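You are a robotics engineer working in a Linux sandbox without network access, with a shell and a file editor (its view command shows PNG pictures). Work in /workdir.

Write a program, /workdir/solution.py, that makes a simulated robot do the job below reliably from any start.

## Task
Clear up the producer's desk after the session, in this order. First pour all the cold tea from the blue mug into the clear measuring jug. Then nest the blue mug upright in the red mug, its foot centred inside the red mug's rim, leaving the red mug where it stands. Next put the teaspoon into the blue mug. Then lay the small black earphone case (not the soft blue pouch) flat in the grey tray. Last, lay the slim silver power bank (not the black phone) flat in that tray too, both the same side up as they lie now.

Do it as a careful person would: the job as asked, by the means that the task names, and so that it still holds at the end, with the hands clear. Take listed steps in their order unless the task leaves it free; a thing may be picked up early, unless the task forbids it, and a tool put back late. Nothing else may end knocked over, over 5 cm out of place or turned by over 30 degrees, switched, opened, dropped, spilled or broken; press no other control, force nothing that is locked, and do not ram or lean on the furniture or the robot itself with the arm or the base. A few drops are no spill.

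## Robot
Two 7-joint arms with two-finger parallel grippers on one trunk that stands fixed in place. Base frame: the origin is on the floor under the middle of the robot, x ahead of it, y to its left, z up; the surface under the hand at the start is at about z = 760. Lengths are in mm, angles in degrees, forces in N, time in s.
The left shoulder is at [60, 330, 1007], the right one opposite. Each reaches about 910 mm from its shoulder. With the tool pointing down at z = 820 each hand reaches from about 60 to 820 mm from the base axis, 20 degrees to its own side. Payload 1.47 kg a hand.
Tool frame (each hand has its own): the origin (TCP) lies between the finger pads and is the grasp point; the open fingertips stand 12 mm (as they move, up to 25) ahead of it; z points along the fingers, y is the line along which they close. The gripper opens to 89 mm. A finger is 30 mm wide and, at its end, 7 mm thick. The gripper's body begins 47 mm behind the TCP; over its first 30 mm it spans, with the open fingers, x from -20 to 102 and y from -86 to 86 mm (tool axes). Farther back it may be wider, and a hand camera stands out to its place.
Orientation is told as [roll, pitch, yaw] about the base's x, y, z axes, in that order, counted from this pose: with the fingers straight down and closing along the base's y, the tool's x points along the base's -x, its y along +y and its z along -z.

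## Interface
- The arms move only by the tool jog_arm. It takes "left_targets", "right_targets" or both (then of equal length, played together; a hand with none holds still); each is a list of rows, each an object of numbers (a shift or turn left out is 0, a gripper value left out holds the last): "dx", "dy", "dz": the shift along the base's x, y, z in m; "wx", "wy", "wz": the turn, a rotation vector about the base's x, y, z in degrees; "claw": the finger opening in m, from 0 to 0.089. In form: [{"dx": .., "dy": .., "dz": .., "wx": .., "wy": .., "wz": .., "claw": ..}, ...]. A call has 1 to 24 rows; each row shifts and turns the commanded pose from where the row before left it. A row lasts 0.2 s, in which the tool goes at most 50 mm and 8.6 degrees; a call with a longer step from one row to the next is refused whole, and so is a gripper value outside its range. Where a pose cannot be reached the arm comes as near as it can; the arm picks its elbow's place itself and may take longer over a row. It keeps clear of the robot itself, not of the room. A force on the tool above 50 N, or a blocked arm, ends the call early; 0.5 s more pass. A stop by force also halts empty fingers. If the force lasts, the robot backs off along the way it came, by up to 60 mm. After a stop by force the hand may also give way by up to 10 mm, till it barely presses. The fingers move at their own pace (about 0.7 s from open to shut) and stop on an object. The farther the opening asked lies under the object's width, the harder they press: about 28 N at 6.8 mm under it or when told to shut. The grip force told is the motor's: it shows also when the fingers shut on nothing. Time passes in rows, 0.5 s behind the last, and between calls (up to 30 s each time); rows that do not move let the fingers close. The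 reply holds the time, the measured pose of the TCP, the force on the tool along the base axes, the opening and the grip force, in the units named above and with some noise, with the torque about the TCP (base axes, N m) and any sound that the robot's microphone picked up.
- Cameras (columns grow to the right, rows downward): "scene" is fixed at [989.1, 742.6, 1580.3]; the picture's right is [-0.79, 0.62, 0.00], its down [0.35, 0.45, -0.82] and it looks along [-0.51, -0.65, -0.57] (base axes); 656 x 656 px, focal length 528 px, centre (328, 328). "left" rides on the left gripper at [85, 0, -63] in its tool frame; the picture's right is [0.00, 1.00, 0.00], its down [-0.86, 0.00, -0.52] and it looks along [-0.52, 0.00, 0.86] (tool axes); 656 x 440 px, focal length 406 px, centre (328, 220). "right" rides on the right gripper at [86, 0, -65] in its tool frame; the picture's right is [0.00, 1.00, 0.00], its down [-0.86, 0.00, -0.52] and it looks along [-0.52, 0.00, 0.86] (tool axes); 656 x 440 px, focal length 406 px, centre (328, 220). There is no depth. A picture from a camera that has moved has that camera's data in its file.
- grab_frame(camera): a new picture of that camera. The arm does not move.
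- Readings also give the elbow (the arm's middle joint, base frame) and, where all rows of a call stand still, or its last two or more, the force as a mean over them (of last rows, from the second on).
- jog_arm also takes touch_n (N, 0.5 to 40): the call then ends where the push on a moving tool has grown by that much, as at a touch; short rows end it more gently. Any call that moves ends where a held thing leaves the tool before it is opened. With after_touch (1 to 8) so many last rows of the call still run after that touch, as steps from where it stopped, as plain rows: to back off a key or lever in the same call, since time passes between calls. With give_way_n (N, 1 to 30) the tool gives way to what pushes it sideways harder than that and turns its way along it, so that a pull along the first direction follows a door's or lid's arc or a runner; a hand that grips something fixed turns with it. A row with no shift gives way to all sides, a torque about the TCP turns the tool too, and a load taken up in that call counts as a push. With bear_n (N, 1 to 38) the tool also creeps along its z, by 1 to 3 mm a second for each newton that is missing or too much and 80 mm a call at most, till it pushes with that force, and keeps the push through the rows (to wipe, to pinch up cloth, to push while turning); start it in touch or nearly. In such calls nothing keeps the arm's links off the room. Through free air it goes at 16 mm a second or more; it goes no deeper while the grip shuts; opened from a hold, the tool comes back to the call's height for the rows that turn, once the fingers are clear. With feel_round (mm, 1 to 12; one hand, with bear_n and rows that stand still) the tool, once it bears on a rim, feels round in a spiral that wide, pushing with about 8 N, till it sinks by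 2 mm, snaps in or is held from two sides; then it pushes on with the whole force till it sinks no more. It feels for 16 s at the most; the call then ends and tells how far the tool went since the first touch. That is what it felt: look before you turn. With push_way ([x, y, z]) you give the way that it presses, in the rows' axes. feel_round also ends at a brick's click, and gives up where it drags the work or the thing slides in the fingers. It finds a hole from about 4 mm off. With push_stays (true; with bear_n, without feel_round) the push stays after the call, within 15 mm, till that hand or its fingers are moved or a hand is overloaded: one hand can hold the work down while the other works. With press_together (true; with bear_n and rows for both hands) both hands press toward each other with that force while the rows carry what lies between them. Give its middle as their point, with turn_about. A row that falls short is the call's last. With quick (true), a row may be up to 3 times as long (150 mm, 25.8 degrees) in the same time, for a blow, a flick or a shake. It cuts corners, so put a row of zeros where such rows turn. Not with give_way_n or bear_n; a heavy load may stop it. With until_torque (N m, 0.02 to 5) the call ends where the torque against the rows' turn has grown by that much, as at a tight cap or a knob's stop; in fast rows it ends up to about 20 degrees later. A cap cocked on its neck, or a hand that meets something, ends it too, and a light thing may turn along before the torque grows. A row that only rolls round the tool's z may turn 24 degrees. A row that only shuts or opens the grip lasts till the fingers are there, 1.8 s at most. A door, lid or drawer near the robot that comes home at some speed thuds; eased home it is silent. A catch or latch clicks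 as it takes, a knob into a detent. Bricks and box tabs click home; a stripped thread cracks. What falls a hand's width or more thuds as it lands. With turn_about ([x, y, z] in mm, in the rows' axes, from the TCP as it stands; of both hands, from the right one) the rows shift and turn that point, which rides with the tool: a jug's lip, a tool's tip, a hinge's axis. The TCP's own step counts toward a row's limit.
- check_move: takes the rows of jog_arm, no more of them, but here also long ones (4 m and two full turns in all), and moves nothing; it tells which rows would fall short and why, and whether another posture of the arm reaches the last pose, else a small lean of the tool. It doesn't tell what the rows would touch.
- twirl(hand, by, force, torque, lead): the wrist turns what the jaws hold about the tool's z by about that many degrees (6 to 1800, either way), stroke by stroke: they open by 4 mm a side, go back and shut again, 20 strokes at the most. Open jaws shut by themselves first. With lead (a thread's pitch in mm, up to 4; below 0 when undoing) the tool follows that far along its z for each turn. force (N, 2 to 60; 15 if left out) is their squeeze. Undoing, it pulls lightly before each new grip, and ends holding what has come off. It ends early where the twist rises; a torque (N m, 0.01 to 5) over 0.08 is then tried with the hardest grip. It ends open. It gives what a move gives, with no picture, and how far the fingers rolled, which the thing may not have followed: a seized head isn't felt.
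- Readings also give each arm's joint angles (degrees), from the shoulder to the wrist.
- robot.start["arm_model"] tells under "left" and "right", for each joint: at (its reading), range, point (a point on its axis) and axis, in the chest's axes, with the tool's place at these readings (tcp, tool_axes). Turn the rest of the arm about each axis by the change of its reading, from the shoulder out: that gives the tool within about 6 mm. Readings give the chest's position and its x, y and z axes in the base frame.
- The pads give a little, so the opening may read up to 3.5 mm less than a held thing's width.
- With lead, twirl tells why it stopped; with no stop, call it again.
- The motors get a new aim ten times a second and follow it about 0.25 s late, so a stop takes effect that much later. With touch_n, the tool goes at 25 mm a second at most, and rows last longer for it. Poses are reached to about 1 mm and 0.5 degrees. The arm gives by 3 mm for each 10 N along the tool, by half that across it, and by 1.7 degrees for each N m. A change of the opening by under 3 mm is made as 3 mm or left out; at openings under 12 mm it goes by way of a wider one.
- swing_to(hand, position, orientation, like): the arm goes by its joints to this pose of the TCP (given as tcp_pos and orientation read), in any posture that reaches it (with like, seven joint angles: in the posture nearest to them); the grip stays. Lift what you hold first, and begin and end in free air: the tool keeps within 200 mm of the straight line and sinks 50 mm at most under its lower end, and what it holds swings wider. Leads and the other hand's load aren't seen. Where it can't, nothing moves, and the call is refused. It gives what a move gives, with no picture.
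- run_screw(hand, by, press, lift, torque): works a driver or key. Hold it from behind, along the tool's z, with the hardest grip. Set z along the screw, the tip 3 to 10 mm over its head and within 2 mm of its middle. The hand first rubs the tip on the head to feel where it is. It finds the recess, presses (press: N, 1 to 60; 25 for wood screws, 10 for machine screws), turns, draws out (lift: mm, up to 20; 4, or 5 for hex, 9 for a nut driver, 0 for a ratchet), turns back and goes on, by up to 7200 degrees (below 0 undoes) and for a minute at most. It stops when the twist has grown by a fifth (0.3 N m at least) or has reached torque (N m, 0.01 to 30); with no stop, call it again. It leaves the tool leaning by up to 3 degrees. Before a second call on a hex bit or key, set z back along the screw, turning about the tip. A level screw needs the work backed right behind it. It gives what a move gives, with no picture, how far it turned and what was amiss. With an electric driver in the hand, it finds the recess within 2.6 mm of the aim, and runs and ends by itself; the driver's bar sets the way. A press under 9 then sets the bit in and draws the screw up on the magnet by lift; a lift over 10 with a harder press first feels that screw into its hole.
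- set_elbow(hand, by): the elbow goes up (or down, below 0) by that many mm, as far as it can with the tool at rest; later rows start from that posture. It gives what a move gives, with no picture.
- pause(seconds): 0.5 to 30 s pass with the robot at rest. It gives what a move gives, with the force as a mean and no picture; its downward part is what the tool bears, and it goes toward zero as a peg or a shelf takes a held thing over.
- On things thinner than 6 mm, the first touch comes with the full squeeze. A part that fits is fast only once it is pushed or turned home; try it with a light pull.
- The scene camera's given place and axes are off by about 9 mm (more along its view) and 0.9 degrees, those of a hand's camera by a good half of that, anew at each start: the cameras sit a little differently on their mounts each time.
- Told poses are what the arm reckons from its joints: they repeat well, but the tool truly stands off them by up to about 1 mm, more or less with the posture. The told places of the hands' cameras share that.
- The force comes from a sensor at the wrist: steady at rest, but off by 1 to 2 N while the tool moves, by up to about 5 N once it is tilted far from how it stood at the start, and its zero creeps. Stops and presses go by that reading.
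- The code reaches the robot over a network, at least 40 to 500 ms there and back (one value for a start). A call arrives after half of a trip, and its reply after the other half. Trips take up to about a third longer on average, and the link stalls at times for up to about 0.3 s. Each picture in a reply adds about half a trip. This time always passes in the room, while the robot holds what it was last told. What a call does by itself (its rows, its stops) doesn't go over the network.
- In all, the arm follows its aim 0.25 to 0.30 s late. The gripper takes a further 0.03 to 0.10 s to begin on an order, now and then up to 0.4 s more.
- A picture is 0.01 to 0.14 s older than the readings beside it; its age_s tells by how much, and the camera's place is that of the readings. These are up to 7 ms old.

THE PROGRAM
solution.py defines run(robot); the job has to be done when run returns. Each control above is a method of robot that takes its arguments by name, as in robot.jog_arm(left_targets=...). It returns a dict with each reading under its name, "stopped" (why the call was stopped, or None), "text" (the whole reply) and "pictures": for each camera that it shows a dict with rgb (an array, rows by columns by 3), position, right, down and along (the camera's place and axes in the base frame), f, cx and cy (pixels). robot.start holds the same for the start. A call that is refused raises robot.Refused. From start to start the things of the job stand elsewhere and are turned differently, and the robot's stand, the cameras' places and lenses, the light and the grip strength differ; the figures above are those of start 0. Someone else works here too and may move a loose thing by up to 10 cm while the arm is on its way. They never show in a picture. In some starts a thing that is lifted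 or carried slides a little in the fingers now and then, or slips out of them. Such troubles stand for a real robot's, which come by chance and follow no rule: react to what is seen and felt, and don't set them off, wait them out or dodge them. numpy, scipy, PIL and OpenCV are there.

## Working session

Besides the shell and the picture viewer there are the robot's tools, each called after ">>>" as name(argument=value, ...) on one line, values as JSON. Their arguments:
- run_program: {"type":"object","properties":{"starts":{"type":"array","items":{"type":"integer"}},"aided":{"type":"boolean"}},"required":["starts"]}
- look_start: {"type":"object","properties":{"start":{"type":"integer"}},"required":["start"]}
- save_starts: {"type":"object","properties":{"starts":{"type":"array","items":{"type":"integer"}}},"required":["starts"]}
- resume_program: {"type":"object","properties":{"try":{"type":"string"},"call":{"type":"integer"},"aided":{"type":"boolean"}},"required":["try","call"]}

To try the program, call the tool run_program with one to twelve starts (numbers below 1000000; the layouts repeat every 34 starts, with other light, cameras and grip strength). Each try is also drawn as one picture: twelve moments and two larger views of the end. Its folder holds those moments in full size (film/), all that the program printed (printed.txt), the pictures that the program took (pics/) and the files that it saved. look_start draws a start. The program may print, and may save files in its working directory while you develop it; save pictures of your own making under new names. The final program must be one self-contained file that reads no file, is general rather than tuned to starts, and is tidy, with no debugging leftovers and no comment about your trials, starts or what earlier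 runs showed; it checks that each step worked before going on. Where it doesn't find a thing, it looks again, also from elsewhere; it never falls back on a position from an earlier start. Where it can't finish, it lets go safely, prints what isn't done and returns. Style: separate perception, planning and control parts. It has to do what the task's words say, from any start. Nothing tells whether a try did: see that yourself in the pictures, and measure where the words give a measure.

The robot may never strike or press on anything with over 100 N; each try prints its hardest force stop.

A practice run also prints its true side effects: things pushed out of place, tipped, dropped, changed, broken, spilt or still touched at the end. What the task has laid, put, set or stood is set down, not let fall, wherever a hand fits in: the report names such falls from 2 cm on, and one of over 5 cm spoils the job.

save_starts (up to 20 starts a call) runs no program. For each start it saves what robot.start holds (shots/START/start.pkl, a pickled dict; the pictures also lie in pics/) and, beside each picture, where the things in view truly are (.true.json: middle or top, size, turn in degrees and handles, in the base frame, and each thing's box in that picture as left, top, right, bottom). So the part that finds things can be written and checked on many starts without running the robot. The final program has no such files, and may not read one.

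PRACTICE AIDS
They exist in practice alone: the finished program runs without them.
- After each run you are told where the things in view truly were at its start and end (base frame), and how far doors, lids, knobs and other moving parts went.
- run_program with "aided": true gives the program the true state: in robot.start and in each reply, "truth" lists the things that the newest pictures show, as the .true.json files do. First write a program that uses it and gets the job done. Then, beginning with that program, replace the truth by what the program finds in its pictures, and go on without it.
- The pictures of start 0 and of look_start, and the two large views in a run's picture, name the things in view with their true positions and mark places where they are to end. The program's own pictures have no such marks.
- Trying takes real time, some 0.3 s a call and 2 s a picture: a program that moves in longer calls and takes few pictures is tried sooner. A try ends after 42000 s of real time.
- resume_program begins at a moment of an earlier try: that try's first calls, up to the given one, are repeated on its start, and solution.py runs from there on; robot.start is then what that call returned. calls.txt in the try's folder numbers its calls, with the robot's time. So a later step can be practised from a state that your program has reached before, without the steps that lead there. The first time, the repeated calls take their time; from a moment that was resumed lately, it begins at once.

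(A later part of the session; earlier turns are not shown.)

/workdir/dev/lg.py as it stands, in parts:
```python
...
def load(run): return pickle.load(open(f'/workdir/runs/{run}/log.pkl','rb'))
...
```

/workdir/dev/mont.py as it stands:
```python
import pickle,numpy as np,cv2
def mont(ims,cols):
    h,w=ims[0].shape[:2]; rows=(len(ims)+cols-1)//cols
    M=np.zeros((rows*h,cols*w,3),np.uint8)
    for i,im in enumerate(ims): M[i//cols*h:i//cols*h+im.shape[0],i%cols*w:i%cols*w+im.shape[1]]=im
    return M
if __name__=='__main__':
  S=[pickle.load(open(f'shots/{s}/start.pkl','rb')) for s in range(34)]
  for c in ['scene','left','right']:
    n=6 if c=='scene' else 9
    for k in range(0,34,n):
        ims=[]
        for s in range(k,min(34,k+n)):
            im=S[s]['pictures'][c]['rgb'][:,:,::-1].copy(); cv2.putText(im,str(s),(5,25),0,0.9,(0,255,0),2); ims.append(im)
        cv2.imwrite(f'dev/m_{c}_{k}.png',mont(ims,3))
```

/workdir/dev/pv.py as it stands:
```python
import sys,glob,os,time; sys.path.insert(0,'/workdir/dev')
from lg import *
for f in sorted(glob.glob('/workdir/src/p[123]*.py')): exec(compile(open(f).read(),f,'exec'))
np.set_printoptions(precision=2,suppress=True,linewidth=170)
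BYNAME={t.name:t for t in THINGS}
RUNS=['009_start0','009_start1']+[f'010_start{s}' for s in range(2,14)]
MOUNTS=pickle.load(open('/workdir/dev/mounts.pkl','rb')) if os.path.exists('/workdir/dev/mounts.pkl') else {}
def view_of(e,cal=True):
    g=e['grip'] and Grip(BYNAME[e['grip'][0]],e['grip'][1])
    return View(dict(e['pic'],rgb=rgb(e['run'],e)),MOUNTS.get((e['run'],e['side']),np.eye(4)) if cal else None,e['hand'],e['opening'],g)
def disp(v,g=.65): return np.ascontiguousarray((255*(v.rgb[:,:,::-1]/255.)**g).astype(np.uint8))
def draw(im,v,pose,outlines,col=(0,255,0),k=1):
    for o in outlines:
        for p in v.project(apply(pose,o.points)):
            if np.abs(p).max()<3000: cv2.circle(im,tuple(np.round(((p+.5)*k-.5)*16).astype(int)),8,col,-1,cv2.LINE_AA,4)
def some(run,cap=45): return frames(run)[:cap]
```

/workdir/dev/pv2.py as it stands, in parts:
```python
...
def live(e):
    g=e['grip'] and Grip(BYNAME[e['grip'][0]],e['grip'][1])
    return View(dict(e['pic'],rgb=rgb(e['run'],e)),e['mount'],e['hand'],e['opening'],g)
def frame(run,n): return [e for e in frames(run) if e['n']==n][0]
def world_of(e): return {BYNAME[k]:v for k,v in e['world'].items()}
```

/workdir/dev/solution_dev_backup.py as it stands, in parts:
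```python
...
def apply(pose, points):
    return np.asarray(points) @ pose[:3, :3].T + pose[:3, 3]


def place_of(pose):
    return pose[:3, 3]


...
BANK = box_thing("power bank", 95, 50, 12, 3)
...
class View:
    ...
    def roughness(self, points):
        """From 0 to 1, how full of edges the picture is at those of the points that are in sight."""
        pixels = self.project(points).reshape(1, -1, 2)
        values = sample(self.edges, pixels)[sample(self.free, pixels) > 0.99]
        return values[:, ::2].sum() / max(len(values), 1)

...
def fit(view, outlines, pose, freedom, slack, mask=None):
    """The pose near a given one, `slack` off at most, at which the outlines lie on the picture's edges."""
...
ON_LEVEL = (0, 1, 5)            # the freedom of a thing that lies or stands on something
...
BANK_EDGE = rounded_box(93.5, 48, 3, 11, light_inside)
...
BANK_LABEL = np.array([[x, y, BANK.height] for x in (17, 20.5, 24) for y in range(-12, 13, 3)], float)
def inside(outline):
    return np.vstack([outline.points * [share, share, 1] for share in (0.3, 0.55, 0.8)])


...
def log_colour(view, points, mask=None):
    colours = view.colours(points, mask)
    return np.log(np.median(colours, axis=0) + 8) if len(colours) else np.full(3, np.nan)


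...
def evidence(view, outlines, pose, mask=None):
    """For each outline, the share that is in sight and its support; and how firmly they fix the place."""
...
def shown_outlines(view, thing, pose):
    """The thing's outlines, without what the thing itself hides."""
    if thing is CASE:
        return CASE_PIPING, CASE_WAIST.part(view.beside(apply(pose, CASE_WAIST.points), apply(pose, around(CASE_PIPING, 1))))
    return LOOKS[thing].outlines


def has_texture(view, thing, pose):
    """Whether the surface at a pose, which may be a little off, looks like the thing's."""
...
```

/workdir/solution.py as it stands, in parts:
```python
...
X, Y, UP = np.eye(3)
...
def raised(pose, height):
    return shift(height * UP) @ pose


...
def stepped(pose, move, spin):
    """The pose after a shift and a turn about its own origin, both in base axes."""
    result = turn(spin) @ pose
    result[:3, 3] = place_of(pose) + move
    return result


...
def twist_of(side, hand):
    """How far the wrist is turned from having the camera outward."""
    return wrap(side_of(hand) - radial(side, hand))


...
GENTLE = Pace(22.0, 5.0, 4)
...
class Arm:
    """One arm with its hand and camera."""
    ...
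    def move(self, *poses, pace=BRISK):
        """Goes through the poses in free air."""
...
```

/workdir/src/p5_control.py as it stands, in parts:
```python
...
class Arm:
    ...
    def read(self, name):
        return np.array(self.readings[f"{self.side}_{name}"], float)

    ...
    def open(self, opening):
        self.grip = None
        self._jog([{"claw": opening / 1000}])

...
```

```bash
cd /workdir; export OMP_NUM_THREADS=1; python dev/lg.py c 020_start29 56 110 | cut -c1-190; cat runs/020_start29/printed.txt | head -60
```

```text
57 jog r 4 130.1 [459.5, -411.8, 891.5] J [28, -14, -55, 146, 44, 42, -112] el 1299 F [-0.3, 0.1, -0.2] g 88.8 
58 pau r 0 131.4 [459.7, -411.7, 891.8] J [28, -14, -55, 146, 44, 42, -112] el 1299 F [-0.4, 0.01, -0.11] g 88.8 
60 jog r 1 133.0 [459.0, -411.2, 890.7] J [28, -14, -55, 146, 44, 42, -113] el 1299 F [-0.1, 0.0, -0.3] g 88.8 
61 jog r 17 137.2 [459.2, -411.5, 823.8] J [32, 6, -59, 145, 69, 49, -134] el 1295 F [-0.2, 0.3, -0.1] g 88.8 
62 jog r 1 138.5 [458.8, -411.4, 823.9] J [32, 6, -59, 145, 69, 48, -134] el 1295 F [-1.3, 0.29, 0.29] g 78.0 
63 pau r 0 139.8 [458.9, -411.4, 823.9] J [32, 6, -59, 145, 69, 48, -134] el 1295 F [-1.75, -0.07, -0.08] g 78.0 
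64 jog r 4 141.5 [459.2, -411.6, 854.1] J [32, -4, -59, 146, 58, 44, -124] el 1301 F [-0.4, -0.1, -4.1] g 78.0 
66 jog r 6 144.0 [459.3, -411.3, 914.3] J [24, -18, -51, 146, 39, 43, -106] el 1296 F [-0.4, 0.0, -4.0] g 78.0 
67 jog r 23 149.4 [543.1, -437.3, 997.8] J [-70, -28, 61, 140, -6, 24, 48] el 1279 F [-0.4, 0.0, -3.6] g 78.0 
68 jog r 8 151.8 [541.8, -437.7, 1100.4] J [-62, -31, 49, 128, -1, 40, 38] el 1276 F [-0.3, -0.1, -3.7] g 78.0 
69 pau r 0 153.2 [541.7, -437.6, 1100.0] J [-62, -31, 49, 128, -1, 40, 38] el 1276 F [-0.38, 0.07, -3.77] g 78.0 
72 jog r 9 156.8 [541.7, -437.6, 987.4] J [-71, -27, 62, 141, -6, 22, 49] el 1279 F [-0.5, 0.6, -3.6] g 78.0 
73 jog r 9 159.5 [651.4, -500.1, 1000.5] J [-126, -22, 109, 116, -8, 23, 46] el 1273 F [-0.4, 0.2, -3.9] g 78.0 
74 jog r 3 160.9 [650.9, -500.6, 986.7] J [-127, -23, 110, 118, -7, 22, 46] el 1269 F [-0.7, -0.2, -3.7] g 78.0 
75 pau r 0 162.2 [651.6, -500.2, 987.8] J [-127, -23, 110, 117, -7, 22, 45] el 1269 F [-0.53, 0.28, -3.62] g 78.0 
77 jog r 13 166.3 [651.9, -489.7, 992.5] J [-151, -14, 132, 112, 28, 34, 21] el 1284 F [-0.6, -0.1, -3.8] g 78.0 
78 jog r 23 171.7 [651.6, -500.4, 973.9] J [-165, -33, 121, 100, 81, 80, -2] el 1238 F [-0.5, 0.0, -3.8] g 78.0 
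79 jog r 23 177.3 [647.3, -532.9, 1008.0] J [-175, -74, 99, 93, 147, 139, 29] el 1082 F [-0.6, -0.1, -2.8] g 78.0 
80 pau r 0 181.1 [647.5, -532.5, 1008.0] J [-175, -74, 99, 92, 147, 139, 29] el 1082 F [-0.6, 0.14, -2.96] g 78.0 
81 jog r 15 185.0 [652.0, -493.2, 1027.1] J [-156, -90, 59, 101, 131, 128, 12] el 1032 F [-0.5, 0.2, -3.1] g 78.0 
82 jog r 15 188.8 [651.1, -500.2, 1002.1] J [-129, -101, 62, 110, 96, 80, -7] el 976 F [-0.5, 0.4, -2.9] g 78.0 
83 pau r 0 190.1 [651.1, -500.3, 1002.4] J [-129, -101, 62, 110, 96, 80, -7] el 976 F [-0.46, 0.27, -2.94] g 78.0 
86 jog r 15 194.9 [448.4, -158.3, 1001.1] J [-75, -111, 51, 151, 103, 108, -52] el 932 F [-0.2, 0.5, -3.2] g 78.0 
87 pau r 0 196.2 [448.6, -158.5, 1001.0] J [-75, -111, 51, 151, 103, 108, -52] el 932 F [-0.38, 0.22, -3.13] g 78.0 
90 jog r 4 198.4 [448.3, -158.2, 975.0] J [-73, -116, 56, 154, 108, 108, -51] el 905 F [-0.4, 0.3, -2.9] g 78.0 
91 jog r 7 200.6 [448.4, -158.8, 1045.6] J [-76, -102, 45, 145, 95, 106, -54] el 981 F [-0.3, -0.1, -3.2] g 78.0 
92 pau r 0 201.9 [448.4, -158.6, 1045.4] J [-76, -102, 45, 145, 95, 106, -54] el 981 F [-0.24, -0.03, -3.22] g 78.0 
94 jog r 8 204.2 [448.4, -159.6, 975.3] J [-73, -116, 56, 154, 108, 108, -51] el 907 F [-0.4, 0.2, -3.0] g 78.0 
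95 jog r 7 206.5 [448.2, -158.5, 1045.9] J [-76, -102, 45, 145, 95, 106, -54] el 980 F [-0.1, 0.1, -3.3] g 78.0 
96 pau r 0 207.8 [448.3, -158.7, 1045.8] J [-76, -102, 45, 145, 95, 106, -54] el 980 F [-0.3, 0.12, -3.17] g 78.0 
98 jog r 8 210.0 [448.2, -159.1, 975.3] J [-73, -116, 56, 154, 108, 108, -51] el 906 F [-0.2, 0.3, -3.0] g 78.0 
99 jog r 7 212.2 [448.7, -159.0, 1045.8] J [-76, -102, 45, 145, 95, 106, -54] el 981 F [-0.3, 0.0, -3.0] g 78.0 
100 pau r 0 213.5 [448.7, -159.0, 1045.6] J [-76, -102, 45, 145, 95, 106, -54] el 980 F [-0.38, 0.15, -3.21] g 78.0 
102 jog r 8 215.8 [448.1, -159.1, 975.8] J [-73, -116, 55, 154, 108, 108, -51] el 906 F [-0.3, 0.1, -3.0] g 78.0 
103 jog r 11 218.8 [439.5, -434.8, 976.9] J [-121, -65, 60, 134, 77, 112, -127] el 1153 F [-0.3, 0.1, -3.1] g 78.0 
104 jog r 7 221.2 [438.3, -434.6, 1134.9] J [-124, -54, 47, 113, 68, 124, -115] el 1207 F [-0.4, 0.0, -3.1] g 78.0 
105 pau r 0 222.5 [438.6, -434.2, 1134.2] J [-124, -54, 47, 113, 68, 124, -115] el 1206 F [-0.4, 0.07, -3.2] g 78.0 
107 jog r 21 228.3 [451.7, -368.0, 1133.9] J [-124, -101, 28, 113, 66, 120, 5] el 995 F [-0.5, 0.3, -3.1] g 78.0 
108 pau r 0 229.6 [452.1, -368.1, 1134.4] J [-124, -101, 28, 113, 66, 120, 5] el 996 F [-0.51, 0.29, -2.92] g 78.0 
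110 jog r 12 233.7 [425.2, -396.5, 1133.8] J [-115, -88, 31, 131, 74, 116, -57] el 1065 F [-0.3, 0.2, -3.3] g 78.0 
Setback: the right hand fell short
Setback: the right hand fell short
Setback: the right hand fell short
Setback: the right hand fell short
  lean held 7.6 true 8 106
  miss blue mug 106 locate
  lean held 7.8 true 9 109
  miss blue mug 109 locate
  lean held 8.1 true 8 112
  miss blue mug 112 locate
  lean held 7.3 true 8 116
  lean held 7.6 true 8 119
  lean held 7.6 true 9 122
  lean held 7.2 true 8 125
  lean held 7.1 true 8 128
  lean held 7.7 true 8 131
  lean held 7.3 true 8 147
  lean held 8.3 true 8 151
  lean held 7.6 true 8 159
  lean held 7.9 true 8 162
Setback: the blue mug is not to be seen
  lean held 6.9 true 8 196
  lean nested 1.8 true 1 263
  TRUTH moved blue mug [ 579. -100.  851.] -> [559. -94. 859.] tilt 38 call 355 jog_arm
  miss blue mug 380 spoon_is_in_mug
  miss blue mug 383 spoon_is_in_mug
  miss blue mug 386 spoon_is_in_mug
Setback: the teaspoon is not to be seen in the nested mugs
  miss blue mug 396 spoon_is_in_mug
  miss blue mug 399 spoon_is_in_mug
  miss blue mug 402 spoon_is_in_mug
Setback: the teaspoon is not to be seen in the nested mugs
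  miss blue mug 411 spoon_is_in_mug
  miss blue mug 414 spoon_is_in_mug
  miss blue mug 417 spoon_is_in_mug
Setback: the teaspoon is not to be seen in the nested mugs
  miss blue mug 426 spoon_is_in_mug
  miss blue mug 429 spoon_is_in_mug
  miss blue mug 432 spoon_is_in_mug
Setback: the teaspoon is not to be seen in the nested mugs
  miss blue mug 442 spoon_is_in_mug
  miss blue mug 445 spoon_is_in_mug
  miss blue mug 448 spoon_is_in_mug
Setback: the teaspoon is not to be seen in the nested mugs
  miss blue mug 457 spoon_is_in_mug
  miss blue mug 460 spoon_is_in_mug
  miss blue mug 463 spoon_is_in_mug
Setback: the teaspoon is not to be seen in the nested mugs
Not done: seeing that all still holds
  steps [48, 263, 302, 336, 372, 464] tilts [38, 0, 0, 0] short None cpu 63
```

```bash
cd /workdir; for s in 26 27 28 30 31 32 33; do echo == $s; cat runs/020_start$s/printed.txt | cut -c1-170; done
```

```text
== 26
  miss power bank 191 hover_over
Setback: the power bank is not where it was expected
  miss power bank 207 hover_over
Setback: the power bank is not where it was expected
  miss power bank 223 hover_over
Setback: the power bank is not where it was expected
The desk is cleared.
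  steps [48, 111, 147, 178, 259, 270] tilts [2, 0, 0, 0] short None cpu 51
== 27
  stock {'blue mug': None} 28
  TRUTH moved earphone case [382. 464. 794.] -> [347. 456. 794.] tilt 0 call 174 jog_arm
The desk is cleared.
  steps [51, 128, 163, 205, 241, 248] tilts [3, 0, 0, 0] short None cpu 48
== 28
  miss held 71 approach
  lean held 38.1 true 36 84
Setback: the blue mug has swung in the fingers
  lean held 27.9 true 36 87
  lean nested 2.6 true 3 143
The desk is cleared.
  steps [48, 143, 179, 215, 250, 258] tilts [4, 0, 0, 0] short None cpu 53
== 30
The desk is cleared.
  steps [48, 111, 150, 183, 219, 226] tilts [0, 0, 0, 0] short None cpu 46
== 31
The desk is cleared.
  steps [49, 126, 161, 194, 227, 238] tilts [1, 0, 0, 0] short None cpu 48
== 32
  stop 157 stopped in row 3 (right hand): the held thing left the tool; the commanded pose is now the measured one
Setback: the teaspoon left the fingers
  stop 183 stopped in row 5 (right hand): the held thing left the tool; the commanded pose is now the measured one
Setback: the teaspoon left the fingers
  TRUTH moved teaspoon [ 586. -232.  760.] -> [ 525. -228.  760.] tilt 153 call 196 jog_arm
  TRUTH moved teaspoon [ 525. -228.  760.] -> [ 506. -228.  760.] tilt 176 call 197 pause
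  miss teaspoon 198 hover_over
Setback: the teaspoon is not where it was expected
  off teaspoon 9.6 merit 0.47 214 hover_over
Setback: the earphone case did not come to rest as expected
  stop 337 stopped in row 9 (left hand): the held thing left the tool; the commanded pose is now the measured one
Setback: the power bank left the fingers
The desk is cleared.
  steps [48, 139, 240, 308, 343, 350] tilts [1, 0, 0, 0] short None cpu 54
== 33
  TRUTH moved teaspoon [ 458. -219.  760.] -> [ 448. -293.  760.] tilt 1 call 127 jog_arm
  TRUTH moved teaspoon [ 448. -293.  760.] -> [ 447. -296.  760.] tilt 5 call 128 pause
  miss teaspoon 129 hover_over
Setback: the teaspoon is not where it was expected
Setback: no way is in reach
Setback: no way is in reach
  miss power bank 301 hover_over
Setback: the power bank is not where it was expected
The desk is cleared.
  steps [49, 118, 256, 288, 341, 349] tilts [1, 0, 0, 0] short 20 cpu 54
```

```bash
cd /workdir; export OMP_NUM_THREADS=1; python dev/lg.py s 020_start26 178 245; cat dev/pv2.py; cat dev/track.py; cat dev/ed.py; cat dev/build.py
```

```text
exec(open('/workdir/dev/pv.py').read())
for f in sorted(glob.glob('/workdir/src/p[4-9]*.py')): exec(compile(open(f).read(),f,'exec'))
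def live(e):
    g=e['grip'] and Grip(BYNAME[e['grip'][0]],e['grip'][1])
    return View(dict(e['pic'],rgb=rgb(e['run'],e)),e['mount'],e['hand'],e['opening'],g)
def frame(run,n): return [e for e in frames(run) if e['n']==n][0]
def world_of(e): return {BYNAME[k]:v for k,v in e['world'].items()}
import sys; sys.path.insert(0,'dev')
from lg import *
from scipy.spatial.transform import Rotation as Rot
np.set_printoptions(precision=1,suppress=True,linewidth=170)
def track(run,name,a,b,side='right'):
    for e in load(run):
        if not(a<=e['n']<=b) or e['name'] in('grab_frame','check_move'): continue
        r=e['r']; T=[t for t in r.get('truth') or [] if t['name']==name and 'centre' in t]
        R=Rot.from_euler('xyz',r[side+'_orientation'],degrees=True).as_matrix()@np.diag([-1,1,-1]); p=np.array(r[side+'_tcp_pos'])
        if T:
            t=T[0]; print(e['n'],e['name'][:3],len(e['kw'].get(side+'_targets',[])),r['time_s'],p,'rel',R.T@(t['centre']-p),'tilt',t['tilt'],'yaw',t['yaw'],t['foot_top_z'],'gap',r[side+'_finger_gap'],r[side+'_finger_force'],'Tq',R.T@r[side+'_torque']*1000,'T' if r['stopped'] else '')
if __name__=='__main__': track(sys.argv[1],sys.argv[2],int(sys.argv[3]),int(sys.argv[4]),*sys.argv[5:])
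import glob
def sub(part, old, new, count=1):
    path=glob.glob(f'/workdir/src/{part}*.py')[0]; s=open(path).read(); assert old in s,(path,old); open(path,'w').write(s.replace(old,new,count))
def between(part, a, b, new):
    path=glob.glob(f'/workdir/src/{part}*.py')[0]; s=open(path).read(); i=s.index(a); j=s.index(b,i) if b else len(s); open(path,'w').write(s[:i]+new+s[j:])
import sys,glob
s=''.join(open(p).read() for p in sorted(glob.glob('/workdir/src/p*.py')))
if sys.argv[1]!='final': s+=open('/workdir/dev/harness.py').read()
open('/workdir/solution.py','w').write(s); compile(s,'solution.py','exec'); print(len(s.splitlines()),'lines')
```

View /workdir/dev/v.png

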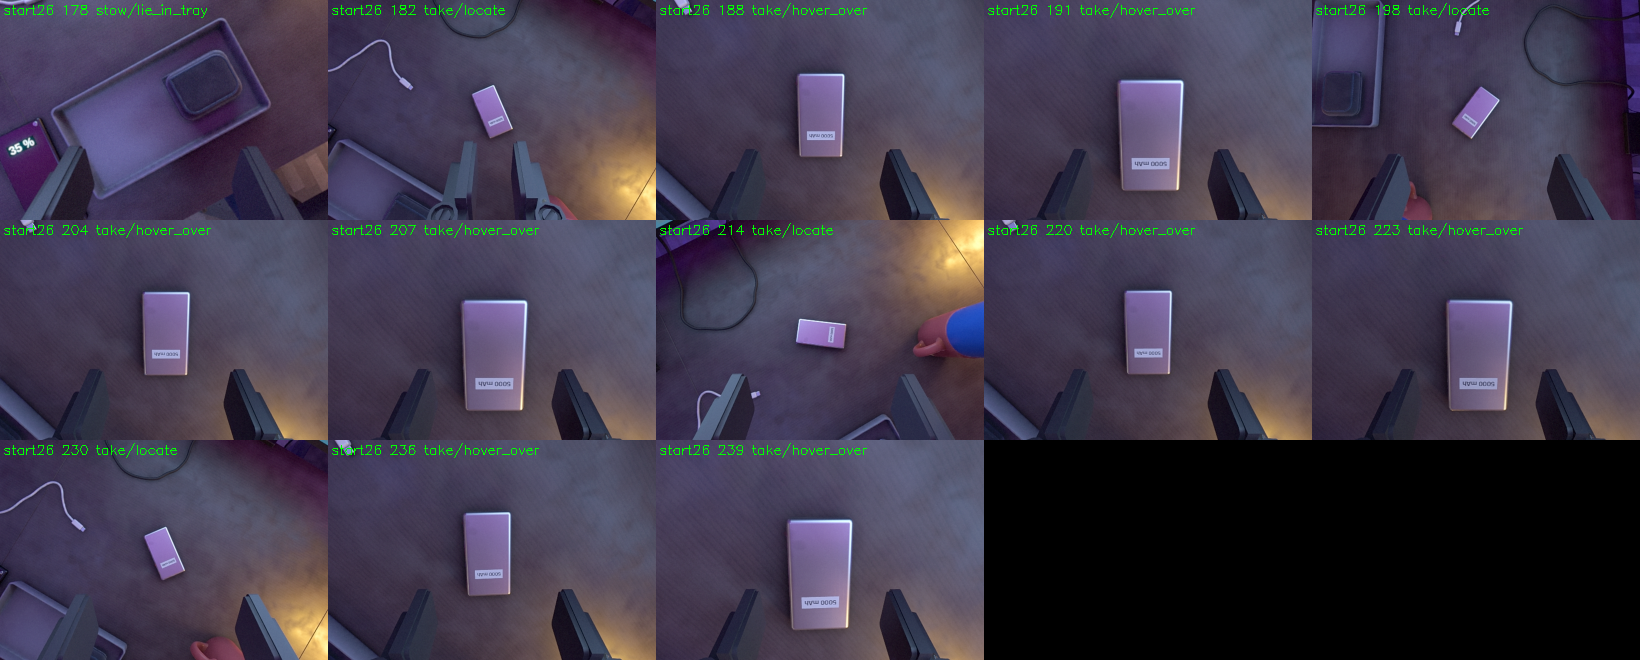

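```bash
cd /workdir; export OMP_NUM_THREADS=1; cat > dev/t1.py <<'E'
exec(open('/workdir/dev/pv2.py').read())
def why(run,n,thing):
    e=frame(run,n); v=live(e); b=world_of(e)[thing]
    o=shown_outlines(v,thing,b); p=fit(v,o,b,ON_LEVEL,5); ev=evidence(v,o,p)
    s=''
    if thing is BANK:
        s=([round(v.roughness(apply(p, BANK_LABEL * [end, 1, 1])),2) for end in (-1,1)], round(v.roughness(apply(p, BANK_LABEL * [0.2, 1, 1])),2), round(log_colour(v, apply(p, inside(BANK_EDGE))).mean()-v.brightness,2))
    print(run,n,np.round(place_of(p)-place_of(b),1),ev,has_texture(v,thing,p),s)
for n in (182,188,191,207,223,239): why('020_start26',n,BANK)
why('020_start33',301,BANK)
E
python dev/t1.py; python dev/lg.py c 020_start33 118 215 | cut -c1-150
```

```text
020_start26 182 [1.7 1.8 0. ] (array([1.]), array([0.9]), np.float64(26.443186936490463)) True ([np.float32(0.87), np.float32(0.06)], np.float32(0.06), np.float32(0.79))
020_start26 188 [-0.8 -0.3  0. ] (array([1.]), array([0.71]), np.float64(16.46693234648227)) True ([np.float32(0.82), np.float32(0.06)], np.float32(0.06), np.float32(0.53))
020_start26 191 [-0.6  0.8  0. ] (array([1.]), array([0.55]), np.float64(15.782240946905269)) True ([np.float32(0.64), np.float32(0.08)], np.float32(0.08), np.float32(0.46))
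020_start26 207 [-0.5  0.6  0. ] (array([1.]), array([0.56]), np.float64(15.880577634788672)) True ([np.float32(0.6), np.float32(0.08)], np.float32(0.09), np.float32(0.44))
020_start26 223 [-0.9  0.9  0. ] (array([1.]), array([0.53]), np.float64(15.016778505668459)) True ([np.float32(0.59), np.float32(0.09)], np.float32(0.09), np.float32(0.47))
020_start26 239 [-0.2  0.3  0. ] (array([1.]), array([0.59]), np.float64(15.982926411289762)) True ([np.float32(0.63), np.float32(0.08)], np.float32(0.08), np.float32(0.48))
020_start33 301 [-1.1  0.5  0. ] (array([0.83]), array([0.88]), np.float64(15.059461800185451)) False ([np.float32(0.13), np.float32(0.57)], np.float32(0.64), np.float32(0.3))
119 jog r 9 227.4 [418.9, -230.7, 1052.6] J [-36, -60, 37, 148, 50, 60, -38] el 1191 F [0.0, -0.6, -0.4] g 88.3 
120 pau r 0 228.5 [419.2, -230.2, 1053.4] J [-36, -60, 37, 148, 50, 60, -38] el 1192 F [0.08, -0.78, -0.68] g 88.3 
123 jog r 1 231.1 [419.2, -230.2, 1053.4] J [-36, -60, 37, 148, 50, 60, -38] el 1192 F [0.13, -0.81, -0.72] g 33.6 
124 jog r 23 236.4 [432.1, -221.4, 883.9] J [-9, -20, 28, 154, 12, 29, -175] el 1299 F [0.2, -0.5, -0.7] g 33.6 
125 pau r 0 237.6 [432.1, -221.6, 884.1] J [-9, -20, 28, 154, 12, 29, -175] el 1299 F [0.14, -0.76, -0.66] g 33.6 
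127 jog r 4 239.5 [435.0, -220.4, 824.9] J [-12, -8, 30, 157, 0, 15, -165] el 1303 F [0.1, -0.6, -0.5] g 33.6 
128 pau r 0 240.6 [435.2, -220.6, 825.3] J [-12, -8, 30, 157, 0, 15, -165] el 1303 F [0.03, -0.64, -0.43] g 33.6 
130 jog r 1 242.1 [435.1, -220.6, 825.2] J [-12, -8, 30, 157, 0, 15, -165] el 1303 F [0.03, -0.62, -0.4] g 45.4 
131 jog r 7 244.2 [435.0, -220.6, 895.4] J [-3, -20, 22, 153, 7, 31, -171] el 1299 F [0.1, -0.5, -0.5] g 45.4 
132 jog r 3 245.5 [434.7, -220.8, 943.6] J [1, -25, 16, 149, 5, 40, -170] el 1294 F [0.2, -0.4, 0.0] g 45.4 
133 jog r 13 248.8 [483.4, -284.7, 1036.8] J [-16, -13, 16, 119, 12, 72, -95] el 1304 F [0.0, -0.6, -0.8] g 45.4 
134 jog r 13 252.1 [531.4, -348.2, 1177.9] J [-36, -27, 26, 117, 18, 56, -14] el 1290 F [-0.2, -0.7, -0.5] g 45.4 
135 jog r 11 255.0 [449.5, -257.7, 1054.3] J [-11, -23, 4, 130, 34, 71, -94] el 1297 F [0.0, -0.9, -0.7] g 45.4 
136 pau r 0 256.1 [449.3, -257.3, 1054.3] J [-11, -23, 4, 130, 35, 71, -93] el 1297 F [0.03, -0.69, -0.51] g 45.4 
139 jog r 1 258.4 [449.3, -257.3, 1054.3] J [-11, -23, 4, 130, 35, 71, -93] el 1297 F [0.01, -0.67, -0.47] g 33.6 
140 jog r 11 261.3 [421.9, -297.0, 884.8] J [-29, -28, 38, 158, 30, 33, -18] el 1285 F [-0.2, -0.6, -0.6] g 33.6 
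141 pau r 0 262.4 [422.2, -296.8, 885.3] J [-29, -28, 38, 158, 30, 33, -19] el 1285 F [-0.06, -0.69, -0.63] g 33.6 
143 jog r 4 264.3 [421.5, -297.6, 824.3] J [-32, -15, 44, 161, 27, 17, -16] el 1300 F [0.1, -0.7, -0.6] g 33.6 
144 pau r 0 265.4 [421.6, -297.7, 824.5] J [-32, -15, 44, 161, 27, 17, -16] el 1300 F [0.01, -0.71, -0.53] g 33.6 
146 jog r 8 268.1 [421.9, -297.2, 795.2] J [-37, -7, 48, 163, 21, 7, -11] el 1302 F [0.1, -0.6, -0.4] g 33.6 
147 jog r 13 270.9 [421.7, -297.9, 787.9] J [-40, -4, 50, 163, 16, 5, -8] el 1302 F [0.0, -0.5, -0.5] g 33.6 T
148 jog r 1 271.8 [421.7, -297.6, 788.7] J [-40, -5, 49, 163, 16, 5, -9] el 1302 F [0.1, -0.4, -0.6] g 33.6 
149 jog r 1 273.1 [421.8, -297.7, 788.7] J [-40, -5, 49, 163, 16, 5, -9] el 1302 F [0.12, -0.42, -0.61] g 8.0 
150 pau r 0 274.2 [421.8, -297.7, 788.7] J [-40, -5, 49, 163, 16, 5, -9] el 1302 F [0.13, -0.44, -0.64] g 8.0 
151 jog r 3 275.5 [421.6, -297.9, 815.2] J [-32, -12, 44, 162, 27, 14, -16] el 1301 F [-0.1, -0.7, -0.9] g 8.0 
153 jog r 15 279.4 [704.7, -292.1, 981.4] J [-40, 21, 46, 108, -23, 28, 10] el 1268 F [0.1, -0.7, -0.8] g 8.0 
154 jog r 5 281.3 [704.2, -292.8, 1046.9] J [-43, 16, 50, 102, -17, 36, 5] el 1279 F [0.1, -0.9, -0.7] g 8.0 
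155 pau r 0 282.4 [703.9, -292.7, 1046.2] J [-42, 16, 50, 102, -17, 36, 5] el 1279 F [0.02, -0.66, -0.62] g 8.0 
167 jog r 7 286.1 [703.6, -292.9, 1116.2] J [-42, 14, 51, 93, -13, 47, 3] el 1283 F [0.1, -0.7, -1.0] g 8.0 
168 jog r 7 288.3 [704.0, -292.3, 982.6] J [-40, 20, 46, 108, -23, 28, 10] el 1269 F [0.1, -0.9, -0.9] g 8.0 
169 jog r 15 292.0 [421.2, -298.1, 815.8] J [-38, -14, 51, 161, 33, 15, -21] el 1299 F [-0.2, -0.4, -0.7] g 8.0 
170 jog r 5 293.7 [421.8, -297.6, 799.0] J [-42, -9, 54, 162, 29, 9, -17] el 1301 F [-0.1, -0.5, -0.7] g 8.0 
171 jog r 19 296.5 [422.1, -297.3, 788.4] J [-48, -5, 59, 162, 21, 6, -11] el 1301 F [-0.2, -0.7, -0.4] g 8.0 T
172 jog r 1 297.6 [422.1, -297.3, 788.4] J [-48, -5, 59, 162, 21, 6, -11] el 1301 F [-0.01, -0.8, -0.42] g 21.8 
173 jog r 5 299.3 [422.0, -297.4, 834.2] J [-36, -19, 48, 161, 34, 20, -20] el 1296 F [0.2, -0.7, -0.5] g 21.8 
174 jog r 4 300.9 [421.5, -297.5, 941.9] J [-34, -38, 38, 152, 31, 47, -20] el 1265 F [0.4, -0.6, -0.5] g 21.8 
175 jog r 8 303.1 [531.1, -348.8, 1180.6] J [-44, -28, 31, 116, 22, 59, -16] el 1286 F [0.2, -1.0, -0.5] g 21.8 
176 jog r 8 305.4 [423.7, -264.0, 1052.2] J [-51, -63, 55, 135, 26, 68, 42] el 1166 F [0.1, -0.7, -0.4] g 21.8 
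177 pau r 0 306.6 [423.8, -264.1, 1052.2] J [-51, -63, 55, 135, 26, 68, 42] el 1166 F [0.21, -0.71, -0.55] g 21.8 
180 jog r 1 308.9 [423.8, -264.1, 1052.2] J [-51, -63, 55, 135, 26, 68, 42] el 1166 F [0.18, -0.74, -0.54] g 33.6 
181 jog r 9 311.4 [421.1, -297.2, 885.5] J [-34, -30, 42, 158, 34, 34, -21] el 1280 F [-0.1, -0.8, -0.3] g 33.6 
182 pau r 0 312.5 [421.3, -297.0, 885.9] J [-34, -30, 43, 158, 34, 34, -21] el 1280 F [-0.14, -0.8, -0.44] g 33.6 
184 jog r 4 314.3 [422.2, -297.9, 824.5] J [-38, -16, 50, 161, 34, 18, -21] el 1298 F [-0.2, -0.8, -0.5] g 33.6 
185 pau r 0 315.5 [422.3, -297.9, 824.8] J [-38, -16, 50, 161, 34, 18, -21] el 1298 F [-0.19, -0.72, -0.42] g 33.6 
187 jog r 1 316.7 [421.2, -297.0, 824.6] J [-38, -16, 50, 161, 34, 18, -20] el 1297 F [0.0, -0.9, -0.4] g 33.6 
188 jog r 1 317.6 [422.0, -297.6, 825.7] J [-38, -17, 50, 161, 34, 18, -21] el 1297 F [-0.2, -0.7, -0.5] g 33.6 
189 jog r 8 319.9 [420.7, -297.4, 795.1] J [-44, -8, 56, 162, 26, 8, -15] el 1301 F [-0.1, -0.7, -0.5] g 33.6 
190 jog r 13 322.5 [421.4, -297.8, 787.8] J [-48, -5, 59, 163, 21, 6, -11] el 1301 F [0.1, -0.7, -0.2] g 33.6 T
191 jog r 1 323.4 [421.5, -297.8, 788.4] J [-48, -6, 59, 162, 22, 6, -12] el 1301 F [-0.1, -0.6, -0.5] g 33.6 
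192 jog r 1 324.6 [421.6, -297.8, 788.4] J [-47, -5, 58, 162, 22, 6, -13] el 1301 F [-0.07, -0.8, -0.73] g 8.0 
193 pau r 0 325.8 [421.6, -297.8, 788.4] J [-47, -5, 58, 162, 22, 6, -13] el 1301 F [-0.08, -0.8, -0.77] g 8.0 
194 jog r 3 327.1 [421.5, -297.6, 814.9] J [-39, -14, 51, 161, 32, 14, -20] el 1300 F [0.2, -0.5, -0.9] g 8.0 
196 jog r 15 331.1 [703.7, -292.5, 981.8] J [-45, 22, 52, 108, -28, 28, 13] el 1266 F [0.2, -0.8, -0.9] g 8.0 
197 jog r 5 332.8 [703.8, -293.3, 1046.2] J [-48, 18, 56, 102, -21, 37, 8] el 1276 F [-0.2, -0.4, -0.6] g 8.0 
198 pau r 0 333.9 [703.8, -293.1, 1046.0] J [-48, 18, 56, 102, -21, 37, 8] el 1276 F [-0.03, -0.76, -0.85] g 8.0 
210 jog r 7 337.7 [704.4, -293.3, 1116.9] J [-48, 17, 58, 92, -17, 48, 5] el 1280 F [0.2, -0.7, -0.9] g 8.0 
211 jog r 7 339.8 [703.8, -293.6, 981.1] J [-44, 22, 51, 108, -27, 28, 13] el 1266 F [-0.6, -0.5, -0.8] g 8.0 
212 jog r 15 343.7 [421.6, -297.0, 815.7] J [-41, -14, 54, 161, 36, 15, -23] el 1298 F [0.3, -0.6, -0.7] g 8.0 
213 jog r 5 345.4 [421.7, -297.1, 798.7] J [-46, -9, 59, 162, 30, 10, -18] el 1301 F [0.3, -0.5, -0.9] g 8.0 
214 jog r 19 348.2 [422.1, -297.4, 788.6] J [-51, -6, 63, 162, 24, 7, -14] el 1301 F [0.4, -0.5, -0.5] g 8.0 T
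215 jog r 1 349.2 [422.0, -297.5, 788.5] J [-51, -6, 63, 162, 24, 7, -14] el 1301 F [0.28, -0.5, -0.33] g 21.8 
```

```bash
cd /workdir; cp solution.py dev/solution_020.py; sed -n 60,70p runs/020_start29/calls.txt | cut -c1-200; cat src/p[1-5]*.py > solution.py; cat >> solution.py <<'E'


def run(robot):
    arm = Arm(robot, "right")
    def tell(what):
        r = arm.readings
        print(what, r["time_s"], r["right_tcp_pos"], r["right_orientation"], np.round(r["right_joint angles"]).astype(int).tolist(), r["right_elbow"], r["stopped"])
    def elbow(by):
        r = robot.set_elbow(hand="right", by=by); arm.readings = r; tell("elbow %d" % by); print("    ", r["text"][:300].replace("\n", " | "))
    tell("start")
    elbow(200)
    elbow(200)
    arm.move(raised(arm.pose, 130), pace=GENTLE); tell("up")
    elbow(200)
    for k in range(3):
        arm.move(stepped(arm.pose, np.array([27., -9, 0]), 58 * UP * float(np.sign(-twist_of("right", arm.pose)) if k == 0 else S)) , pace=GENTLE) if False else None
    S = -np.sign(twist_of("right", arm.pose)); print("twist", twist_of("right", arm.pose))
    for k in range(3):
        arm.move(stepped(arm.pose, np.array([27., -9, 0]), 55 * UP * S), pace=GENTLE); tell("turn")
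        elbow(200)
E
```

```text
60 133.0 s jog_arm
61 137.2 s jog_arm
62 138.5 s jog_arm
63 139.8 s pause
64 141.5 s jog_arm
65 141.9 s check_move
66 144.0 s jog_arm
67 149.4 s jog_arm
68 151.8 s jog_arm
69 153.2 s pause
70 153.4 s grab_frame
```

>>> resume_program(try="020_start29", call=64, aided=true)

```text
start 29: the program ran to its end; ended at 163 s after 10 calls; force stops 0; side effects: tea mug is still touched; picture: runs/021_start29/film.png
truly, at the start (base frame, mm): mug middle [447.0, -411.0, 807.0], turned -160.0 degrees; measuring jug middle [639.0, -568.0, 832.0], turned -136.0 degrees; mug middle [580.0, -118.0, 807.0], turned -90.0 degrees; teaspoon middle [333.0, -155.0, 767.0], turned 21.0 degrees; earphone case middle [324.0, 404.0, 809.0], turned -4.0 degrees; drive tray top [430.0, 30.0, 763.0], turned -90.0 degrees; slim power bank middle [691.0, -75.0, 766.0], turned 51.0 degrees
truly, at the end (base frame, mm): mug middle [552.0, -437.0, 967.0], turned 35.0 degrees; measuring jug middle [639.0, -568.0, 832.0], turned -136.0 degrees; mug middle [580.0, -118.0, 807.0], turned -90.0 degrees; teaspoon middle [333.0, -155.0, 767.0], turned 21.0 degrees; earphone case middle [324.0, 404.0, 809.0], turned -4.0 degrees; drive tray top [430.0, 30.0, 763.0], turned -90.0 degrees; slim power bank middle [691.0, -75.0, 766.0], turned 51.0 degrees; microphone preamp gain knob middle [801.0, -521.0, 875.0], turned to -0.0 degrees (shut 0.0, open 270.0); headphone amplifier singer level knob middle [782.0, -510.0, 810.0], turned to -0.0 degrees (shut 0.0, open 270.0); headphone amplifier drums level knob middle [769.0, -561.0, 810.0], turned to -0.0 degrees (shut 0.0, open 270.0); headphone amplifier guest level knob middle [755.0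, -611.0, 810.0], turned to -0.0 degrees (shut 0.0, open 270.0); right light bar middle [862.0, -492.0, 1091.0], turned -90.0 degrees; desk headphones lead plug middle [420.0, -707.0, 767.0], turned 180.0 degrees; soft pouch middle [437.0, 526.0, 809.0]; padded laptop sleeve middle [415.0, 497.0, 777.0], turned -89.0 degrees; mobile phone middle [425.0, 219.0, 764.0], turned -93.0 degrees
truly, parts that move: microphone preamp gain knob turns from 0 (shut) to 270 (open) degrees: -0 at the start, -0 to -0 on the way, -0 at the end; left light bar power key slides from 0 (shut) to 3 (open) mm: -0 at the start, -0 to -0 on the way, -0 at the end; headphone amplifier singer level knob turns from 0 (shut) to 270 (open) degrees: -0 at the start, -0 to -0 on the way, -0 at the end; headphone amplifier drums level knob turns from 0 (shut) to 270 (open) degrees: -0 at the start, -0 to -0 on the way, -0 at the end; headphone amplifier guest level knob turns from 0 (shut) to 270 (open) degrees: -0 at the start, -0 to -0 on the way, -0 at the end; keyboard tray slides from 0 (shut) to 170 (open) mm: 0 at the start, 0 to 0 on the way, 0 at the end
entation: [0.1, 31.7, -172.8] | left_contact_force: [0.5, 0.0, -0.4] | left_torque: [0.01, 0.04, 0.02] | left_finger_gap: 88.8 | left_finger_force: 0.1 | left_joint angles: [-17.2, -48.8, 5.2, 133.0, 7.7, 64.1, -6.9] | left_elbow: [-116.1, 270.0, 1239.0
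up 146.4 [458.7, -411.2, 983.8] [0.0, 40.0, -128.2] [18, -26, -43, 142, 28, 50, -93] [-16.1, -392.1, 1288.0] None
elbow 200 147.6 [459.0, -411.3, 983.8] [0.0, 40.0, -128.2] [14, -24, -40, 141, 31, 52, -95] [-11.0, -381.1, 1291.0] None
     time_s: 147.6 | left_tcp_pos: [400.6, 375.1, 1179.7] | left_orientation: [0.1, 31.7, -172.8] | left_contact_force: [0.5, -0.2, -0.2] | left_torque: [0.02, 0.05, 0.03] | left_finger_gap: 88.8 | left_finger_force: 0.1 | left_joint angles: [-17.2, -48.8, 5.2, 133.0, 7.7, 64.1, -6.9] | left_elbow: [-116.1, 270.0, 1239.
twist 63.31689508895133
turn 151.2 [486.4, -420.5, 984.1] [-0.1, 39.8, 176.8] [-12, -28, 1, 157, 27, 12, -32] [-27.0, -309.9, 1291.0] None
elbow 200 152.3 [486.3, -420.5, 984.4] [-0.2, 39.9, 176.8] [-12, -28, 1, 157, 27, 12, -32] [-26.9, -311.0, 1291.0] None
     time_s: 152.3 | left_tcp_pos: [400.6, 375.2, 1179.7] | left_orientation: [0.1, 31.7, -172.8] | left_contact_force: [0.6, -0.3, -0.1] | left_torque: [0.04, 0.07, 0.03] | left_finger_gap: 88.8 | left_finger_force: 0.0 | left_joint angles: [-17.2, -48.8, 5.2, 133.0, 7.7, 64.1, -6.9] | left_elbow: [-116.1, 270.0, 1239.
turn 155.9 [513.3, -429.3, 983.8] [-0.1, 39.9, 122.0] [-74, -41, 68, 142, 12, 30, 46] [58.0, -144.9, 1240.0] None
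elbow 200 157.7 [513.3, -429.2, 983.8] [0.0, 39.8, 121.6] [-48, -20, 43, 140, -33, 35, 79] [42.0, -256.0, 1295.1] None
     time_s: 157.7 | left_tcp_pos: [400.7, 375.1, 1179.8] | left_orientation: [0.1, 31.7, -172.8] | left_contact_force: [0.5, -0.2, -0.2] | left_torque: [0.03, 0.05, 0.02] | left_finger_gap: 88.8 | left_finger_force: 0.1 | left_joint angles: [-17.2, -48.8, 5.2, 133.0, 7.7, 64.2, -6.9] | left_elbow: [-116.1, 271.1, 1239.
turn 161.3 [540.0, -438.1, 984.0] [0.0, 40.0, 66.8] [-40, 24, 54, 97, -50, 98, 136] [200.8, -394.0, 1261.0] None
elbow 200 162.5 [541.1, -437.8, 983.9] [0.0, 40.0, 66.8] [-37, 23, 49, 97, -48, 96, 134] [199.0, -384.9, 1264.0] None
     time_s: 162.5 | left_tcp_pos: [400.7, 375.1, 1179.7] | left_orientation: [0.1, 31.7, -172.8] | left_contact_force: [0.4, -0.2, -0.4] | left_torque: [0.03, 0.02, 0.02] | left_finger_gap: 88.8 | left_finger_force: 0.1 | left_joint angles: [-17.2, -48.8, 5.2, 133.0, 7.7, 64.1, -6.9] | left_elbow: [-115.9, 270.0, 1239.
```

```bash
cd /workdir; cut -c1-150 runs/021_start29/printed.txt | grep -v time_s; python - <<'E'
import pickle,glob,numpy as np,json
s=pickle.load(open(glob.glob('shots/*/start.pkl')[0],'rb'))
m=s['arm_model']
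for side in ('left','right'):
    print(side)
    for k,v in m[side].items() if isinstance(m[side],dict) else enumerate(m[side]): print(' ',k,v)
E
ls dev; cat dev/plan_test.py
```

```text
start 141.5 [459.2, -411.5, 854.2] [0.0, 39.9, -128.2] [32, -4, -59, 146, 58, 44, -124] [89.0, -365.1, 1301.0] None
elbow 200 142.6 [458.7, -411.9, 854.4] [0.0, 40.0, -128.3] [32, -4, -59, 146, 57, 44, -124] [89.0, -365.1, 1301.0] None
elbow 200 143.7 [458.7, -411.9, 854.5] [0.0, 40.0, -128.3] [32, -4, -59, 146, 57, 44, -124] [89.0, -365.1, 1301.0] None
up 146.4 [458.7, -411.2, 983.8] [0.0, 40.0, -128.2] [18, -26, -43, 142, 28, 50, -93] [-16.1, -392.1, 1288.0] None
elbow 200 147.6 [459.0, -411.3, 983.8] [0.0, 40.0, -128.2] [14, -24, -40, 141, 31, 52, -95] [-11.0, -381.1, 1291.0] None
twist 63.31689508895133
turn 151.2 [486.4, -420.5, 984.1] [-0.1, 39.8, 176.8] [-12, -28, 1, 157, 27, 12, -32] [-27.0, -309.9, 1291.0] None
elbow 200 152.3 [486.3, -420.5, 984.4] [-0.2, 39.9, 176.8] [-12, -28, 1, 157, 27, 12, -32] [-26.9, -311.0, 1291.0] None
turn 155.9 [513.3, -429.3, 983.8] [-0.1, 39.9, 122.0] [-74, -41, 68, 142, 12, 30, 46] [58.0, -144.9, 1240.0] None
elbow 200 157.7 [513.3, -429.2, 983.8] [0.0, 39.8, 121.6] [-48, -20, 43, 140, -33, 35, 79] [42.0, -256.0, 1295.1] None
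turn 161.3 [540.0, -438.1, 984.0] [0.0, 40.0, 66.8] [-40, 24, 54, 97, -50, 98, 136] [200.8, -394.0, 1261.0] None
elbow 200 162.5 [541.1, -437.8, 983.9] [0.0, 40.0, 66.8] [-37, 23, 49, 97, -48, 96, 134] [199.0, -384.9, 1264.0] None
left
  at [38.96, -4.77, 11.91, 82.19, 1.02, 102.51, -128.94]
  range [[-175.0, 175.0], [-116.0, 118.0], [-175.0, 175.0], [-3.0, 181.0], [-175.0, 175.0], [-95.0, 178.0], [-175.0, 175.0]]
  point [[60.0, 330.0, 0.0], [60.0, 330.0, 0.0], [41.0, 345.3, 292.0], [74.0, 304.7, 296.3], [272.7, 56.8, 445.9], [272.7, 56.8, 445.9], [320.4, -2.2, 348.9]]
  axis [[0.0, 0.0, -1.0], [0.6288, 0.7776, 0.0], [0.0647, -0.0523, -0.9965], [0.7752, 0.6315, 0.0172], [-0.6138, 0.7593, -0.2161], [0.7777, 0.6287, -0.0002], [0.0004, -0.0002, 1.0]]
  slides [False, False, False, False, False, False, False]
  tcp [320.4, -2.2, 199.1]
  tool_axes [[-1.0, -0.0001, 0.0004], [-0.0001, 1.0, 0.0002], [-0.0004, 0.0002, -1.0]]
right
  at [-66.89, -42.7, 26.99, 98.33, 20.81, 119.41, 144.2]
  range [[-175.0, 175.0], [-116.0, 118.0], [-175.0, 175.0], [-3.0, 181.0], [-175.0, 175.0], [-95.0, 178.0], [-175.0, 175.0]]
  point [[60.0, -330.0, 0.0], [60.0, -330.0, 0.0], [-18.0, -147.2, 215.3], [17.4, -169.5, 247.0], [246.4, -301.1, 478.5], [246.4, -301.1, 478.5], [308.2, -345.5, 381.5]]
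  axis [[0.0, 0.0, 1.0], [0.9197, 0.3925, 0.0], [-0.2662, 0.6238, 0.7349], [0.6886, 0.6566, -0.3078], [0.706, -0.51, 0.4914], [0.5848, 0.8112, 0.0018], [0.0014, 0.0012, -1.0]]
  slides [False, False, False, False, False, False, False]
  tcp [308.4, -345.3, 231.7]
  tool_axes [[-1.0, -0.0003, -0.0014], [-0.0003, 1.0, 0.0012], [0.0014, 0.0012, -1.0]]
R.npy
R0.npy
R1.npy
base.py
build.py
cand.pkl
cand0.pkl
cand1.pkl
crops.py
data.py
drops.py
ed.py
ev0.pkl
ev1.pkl
evalfind.py
evalheld.py
exp_grasp.py
exp_seat.py
feat.py
feat2.py
harness.py
kin.py
layouts.py
lg.py
m_left_0.png
m_left_18.png
m_left_27.png
m_left_9.png
m_right_0.png
m_right_18.png
m_right_27.png
m_right_9.png
m_scene_0.png
m_scene_12.png
m_scene_18.png
m_scene_24.png
m_scene_30.png
m_scene_6.png
mean.py
meas.py
meas2.py
mont.py
mount0.npy
mounts.pkl
nesterr.py
o0.txt
ov.py
plan_test.py
pourgeo.py
pv.py
pv2.py
release.py
report.py
show.py
slides.py
solution_020.py
solution_dev_backup.py
src_oracle
swing.py
t.py
t1.py
t2.py
tiles.py
track.py
truecal.py
v.png
v0.png
v1.png
import sys,time; sys.path.insert(0,'dev')
for f in('p1_geometry','p2_things','p4_planning'): exec(open(f'src/{f}.py').read())
from layouts import layout
def world_of(s):
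    o=layout(s); W={}
    for k,t,z,d in(('blue',BLUE,DESK,0),('red',RED,DESK,0),('jug',JUG,DESK,0),('spoon',SPOON,DESK,0),('case',CASE,SLEEVE,90),('bank',BANK,DESK,90),('tray',TRAY,DESK,0)):
        W[t]=standing([*o[k][:2],z],np.degrees(o[k][2])+d)
    return W
tilt=lambda p:np.degrees(np.arctan2(-p[2,0]*-1,-p[2,2]))
def d(o,W,skip,balls):
    if not o: return 'NONE'
    n=len(o);o=o[0]; p=o.poses[1]; q=o.poses[-1]
    return '%s n%d c%.1f t%.0f tw%.0f d%.0f>tw%.0f d%.0f'%(o.side[0],n,o.cost,tilt(p),twist_of(o.side,p),stretch(o.side,p),twist_of(o.side,q),stretch(o.side,q))
if __name__=='__main__':
  for s in range(34):
    W=world_of(s); t0=time.time()
    a=pickups(W,['right','left'],BLUE,[pours,nestings]); r=[d(a,W,0,0)]
    W[BLUE]=a[0].poses[-1]@a[0].grip.offset
    a=pickups(W,['right','left'],SPOON,[spoon_drops]); r+=[d(a,W,0,0)]
    if a: W[SPOON]=a[0].poses[-1]@a[0].grip.offset
    a=pickups(W,['right','left'],CASE,[tray_slots]); r+=[d(a,W,0,0)]
    W[CASE]=a[0].poses[-1]@a[0].grip.offset
    a=pickups(W,['right','left'],BANK,[tray_slots]); r+=[d(a,W,0,0)]
    print(s,' | '.join(r),'%.1fs'%(time.time()-t0))
```

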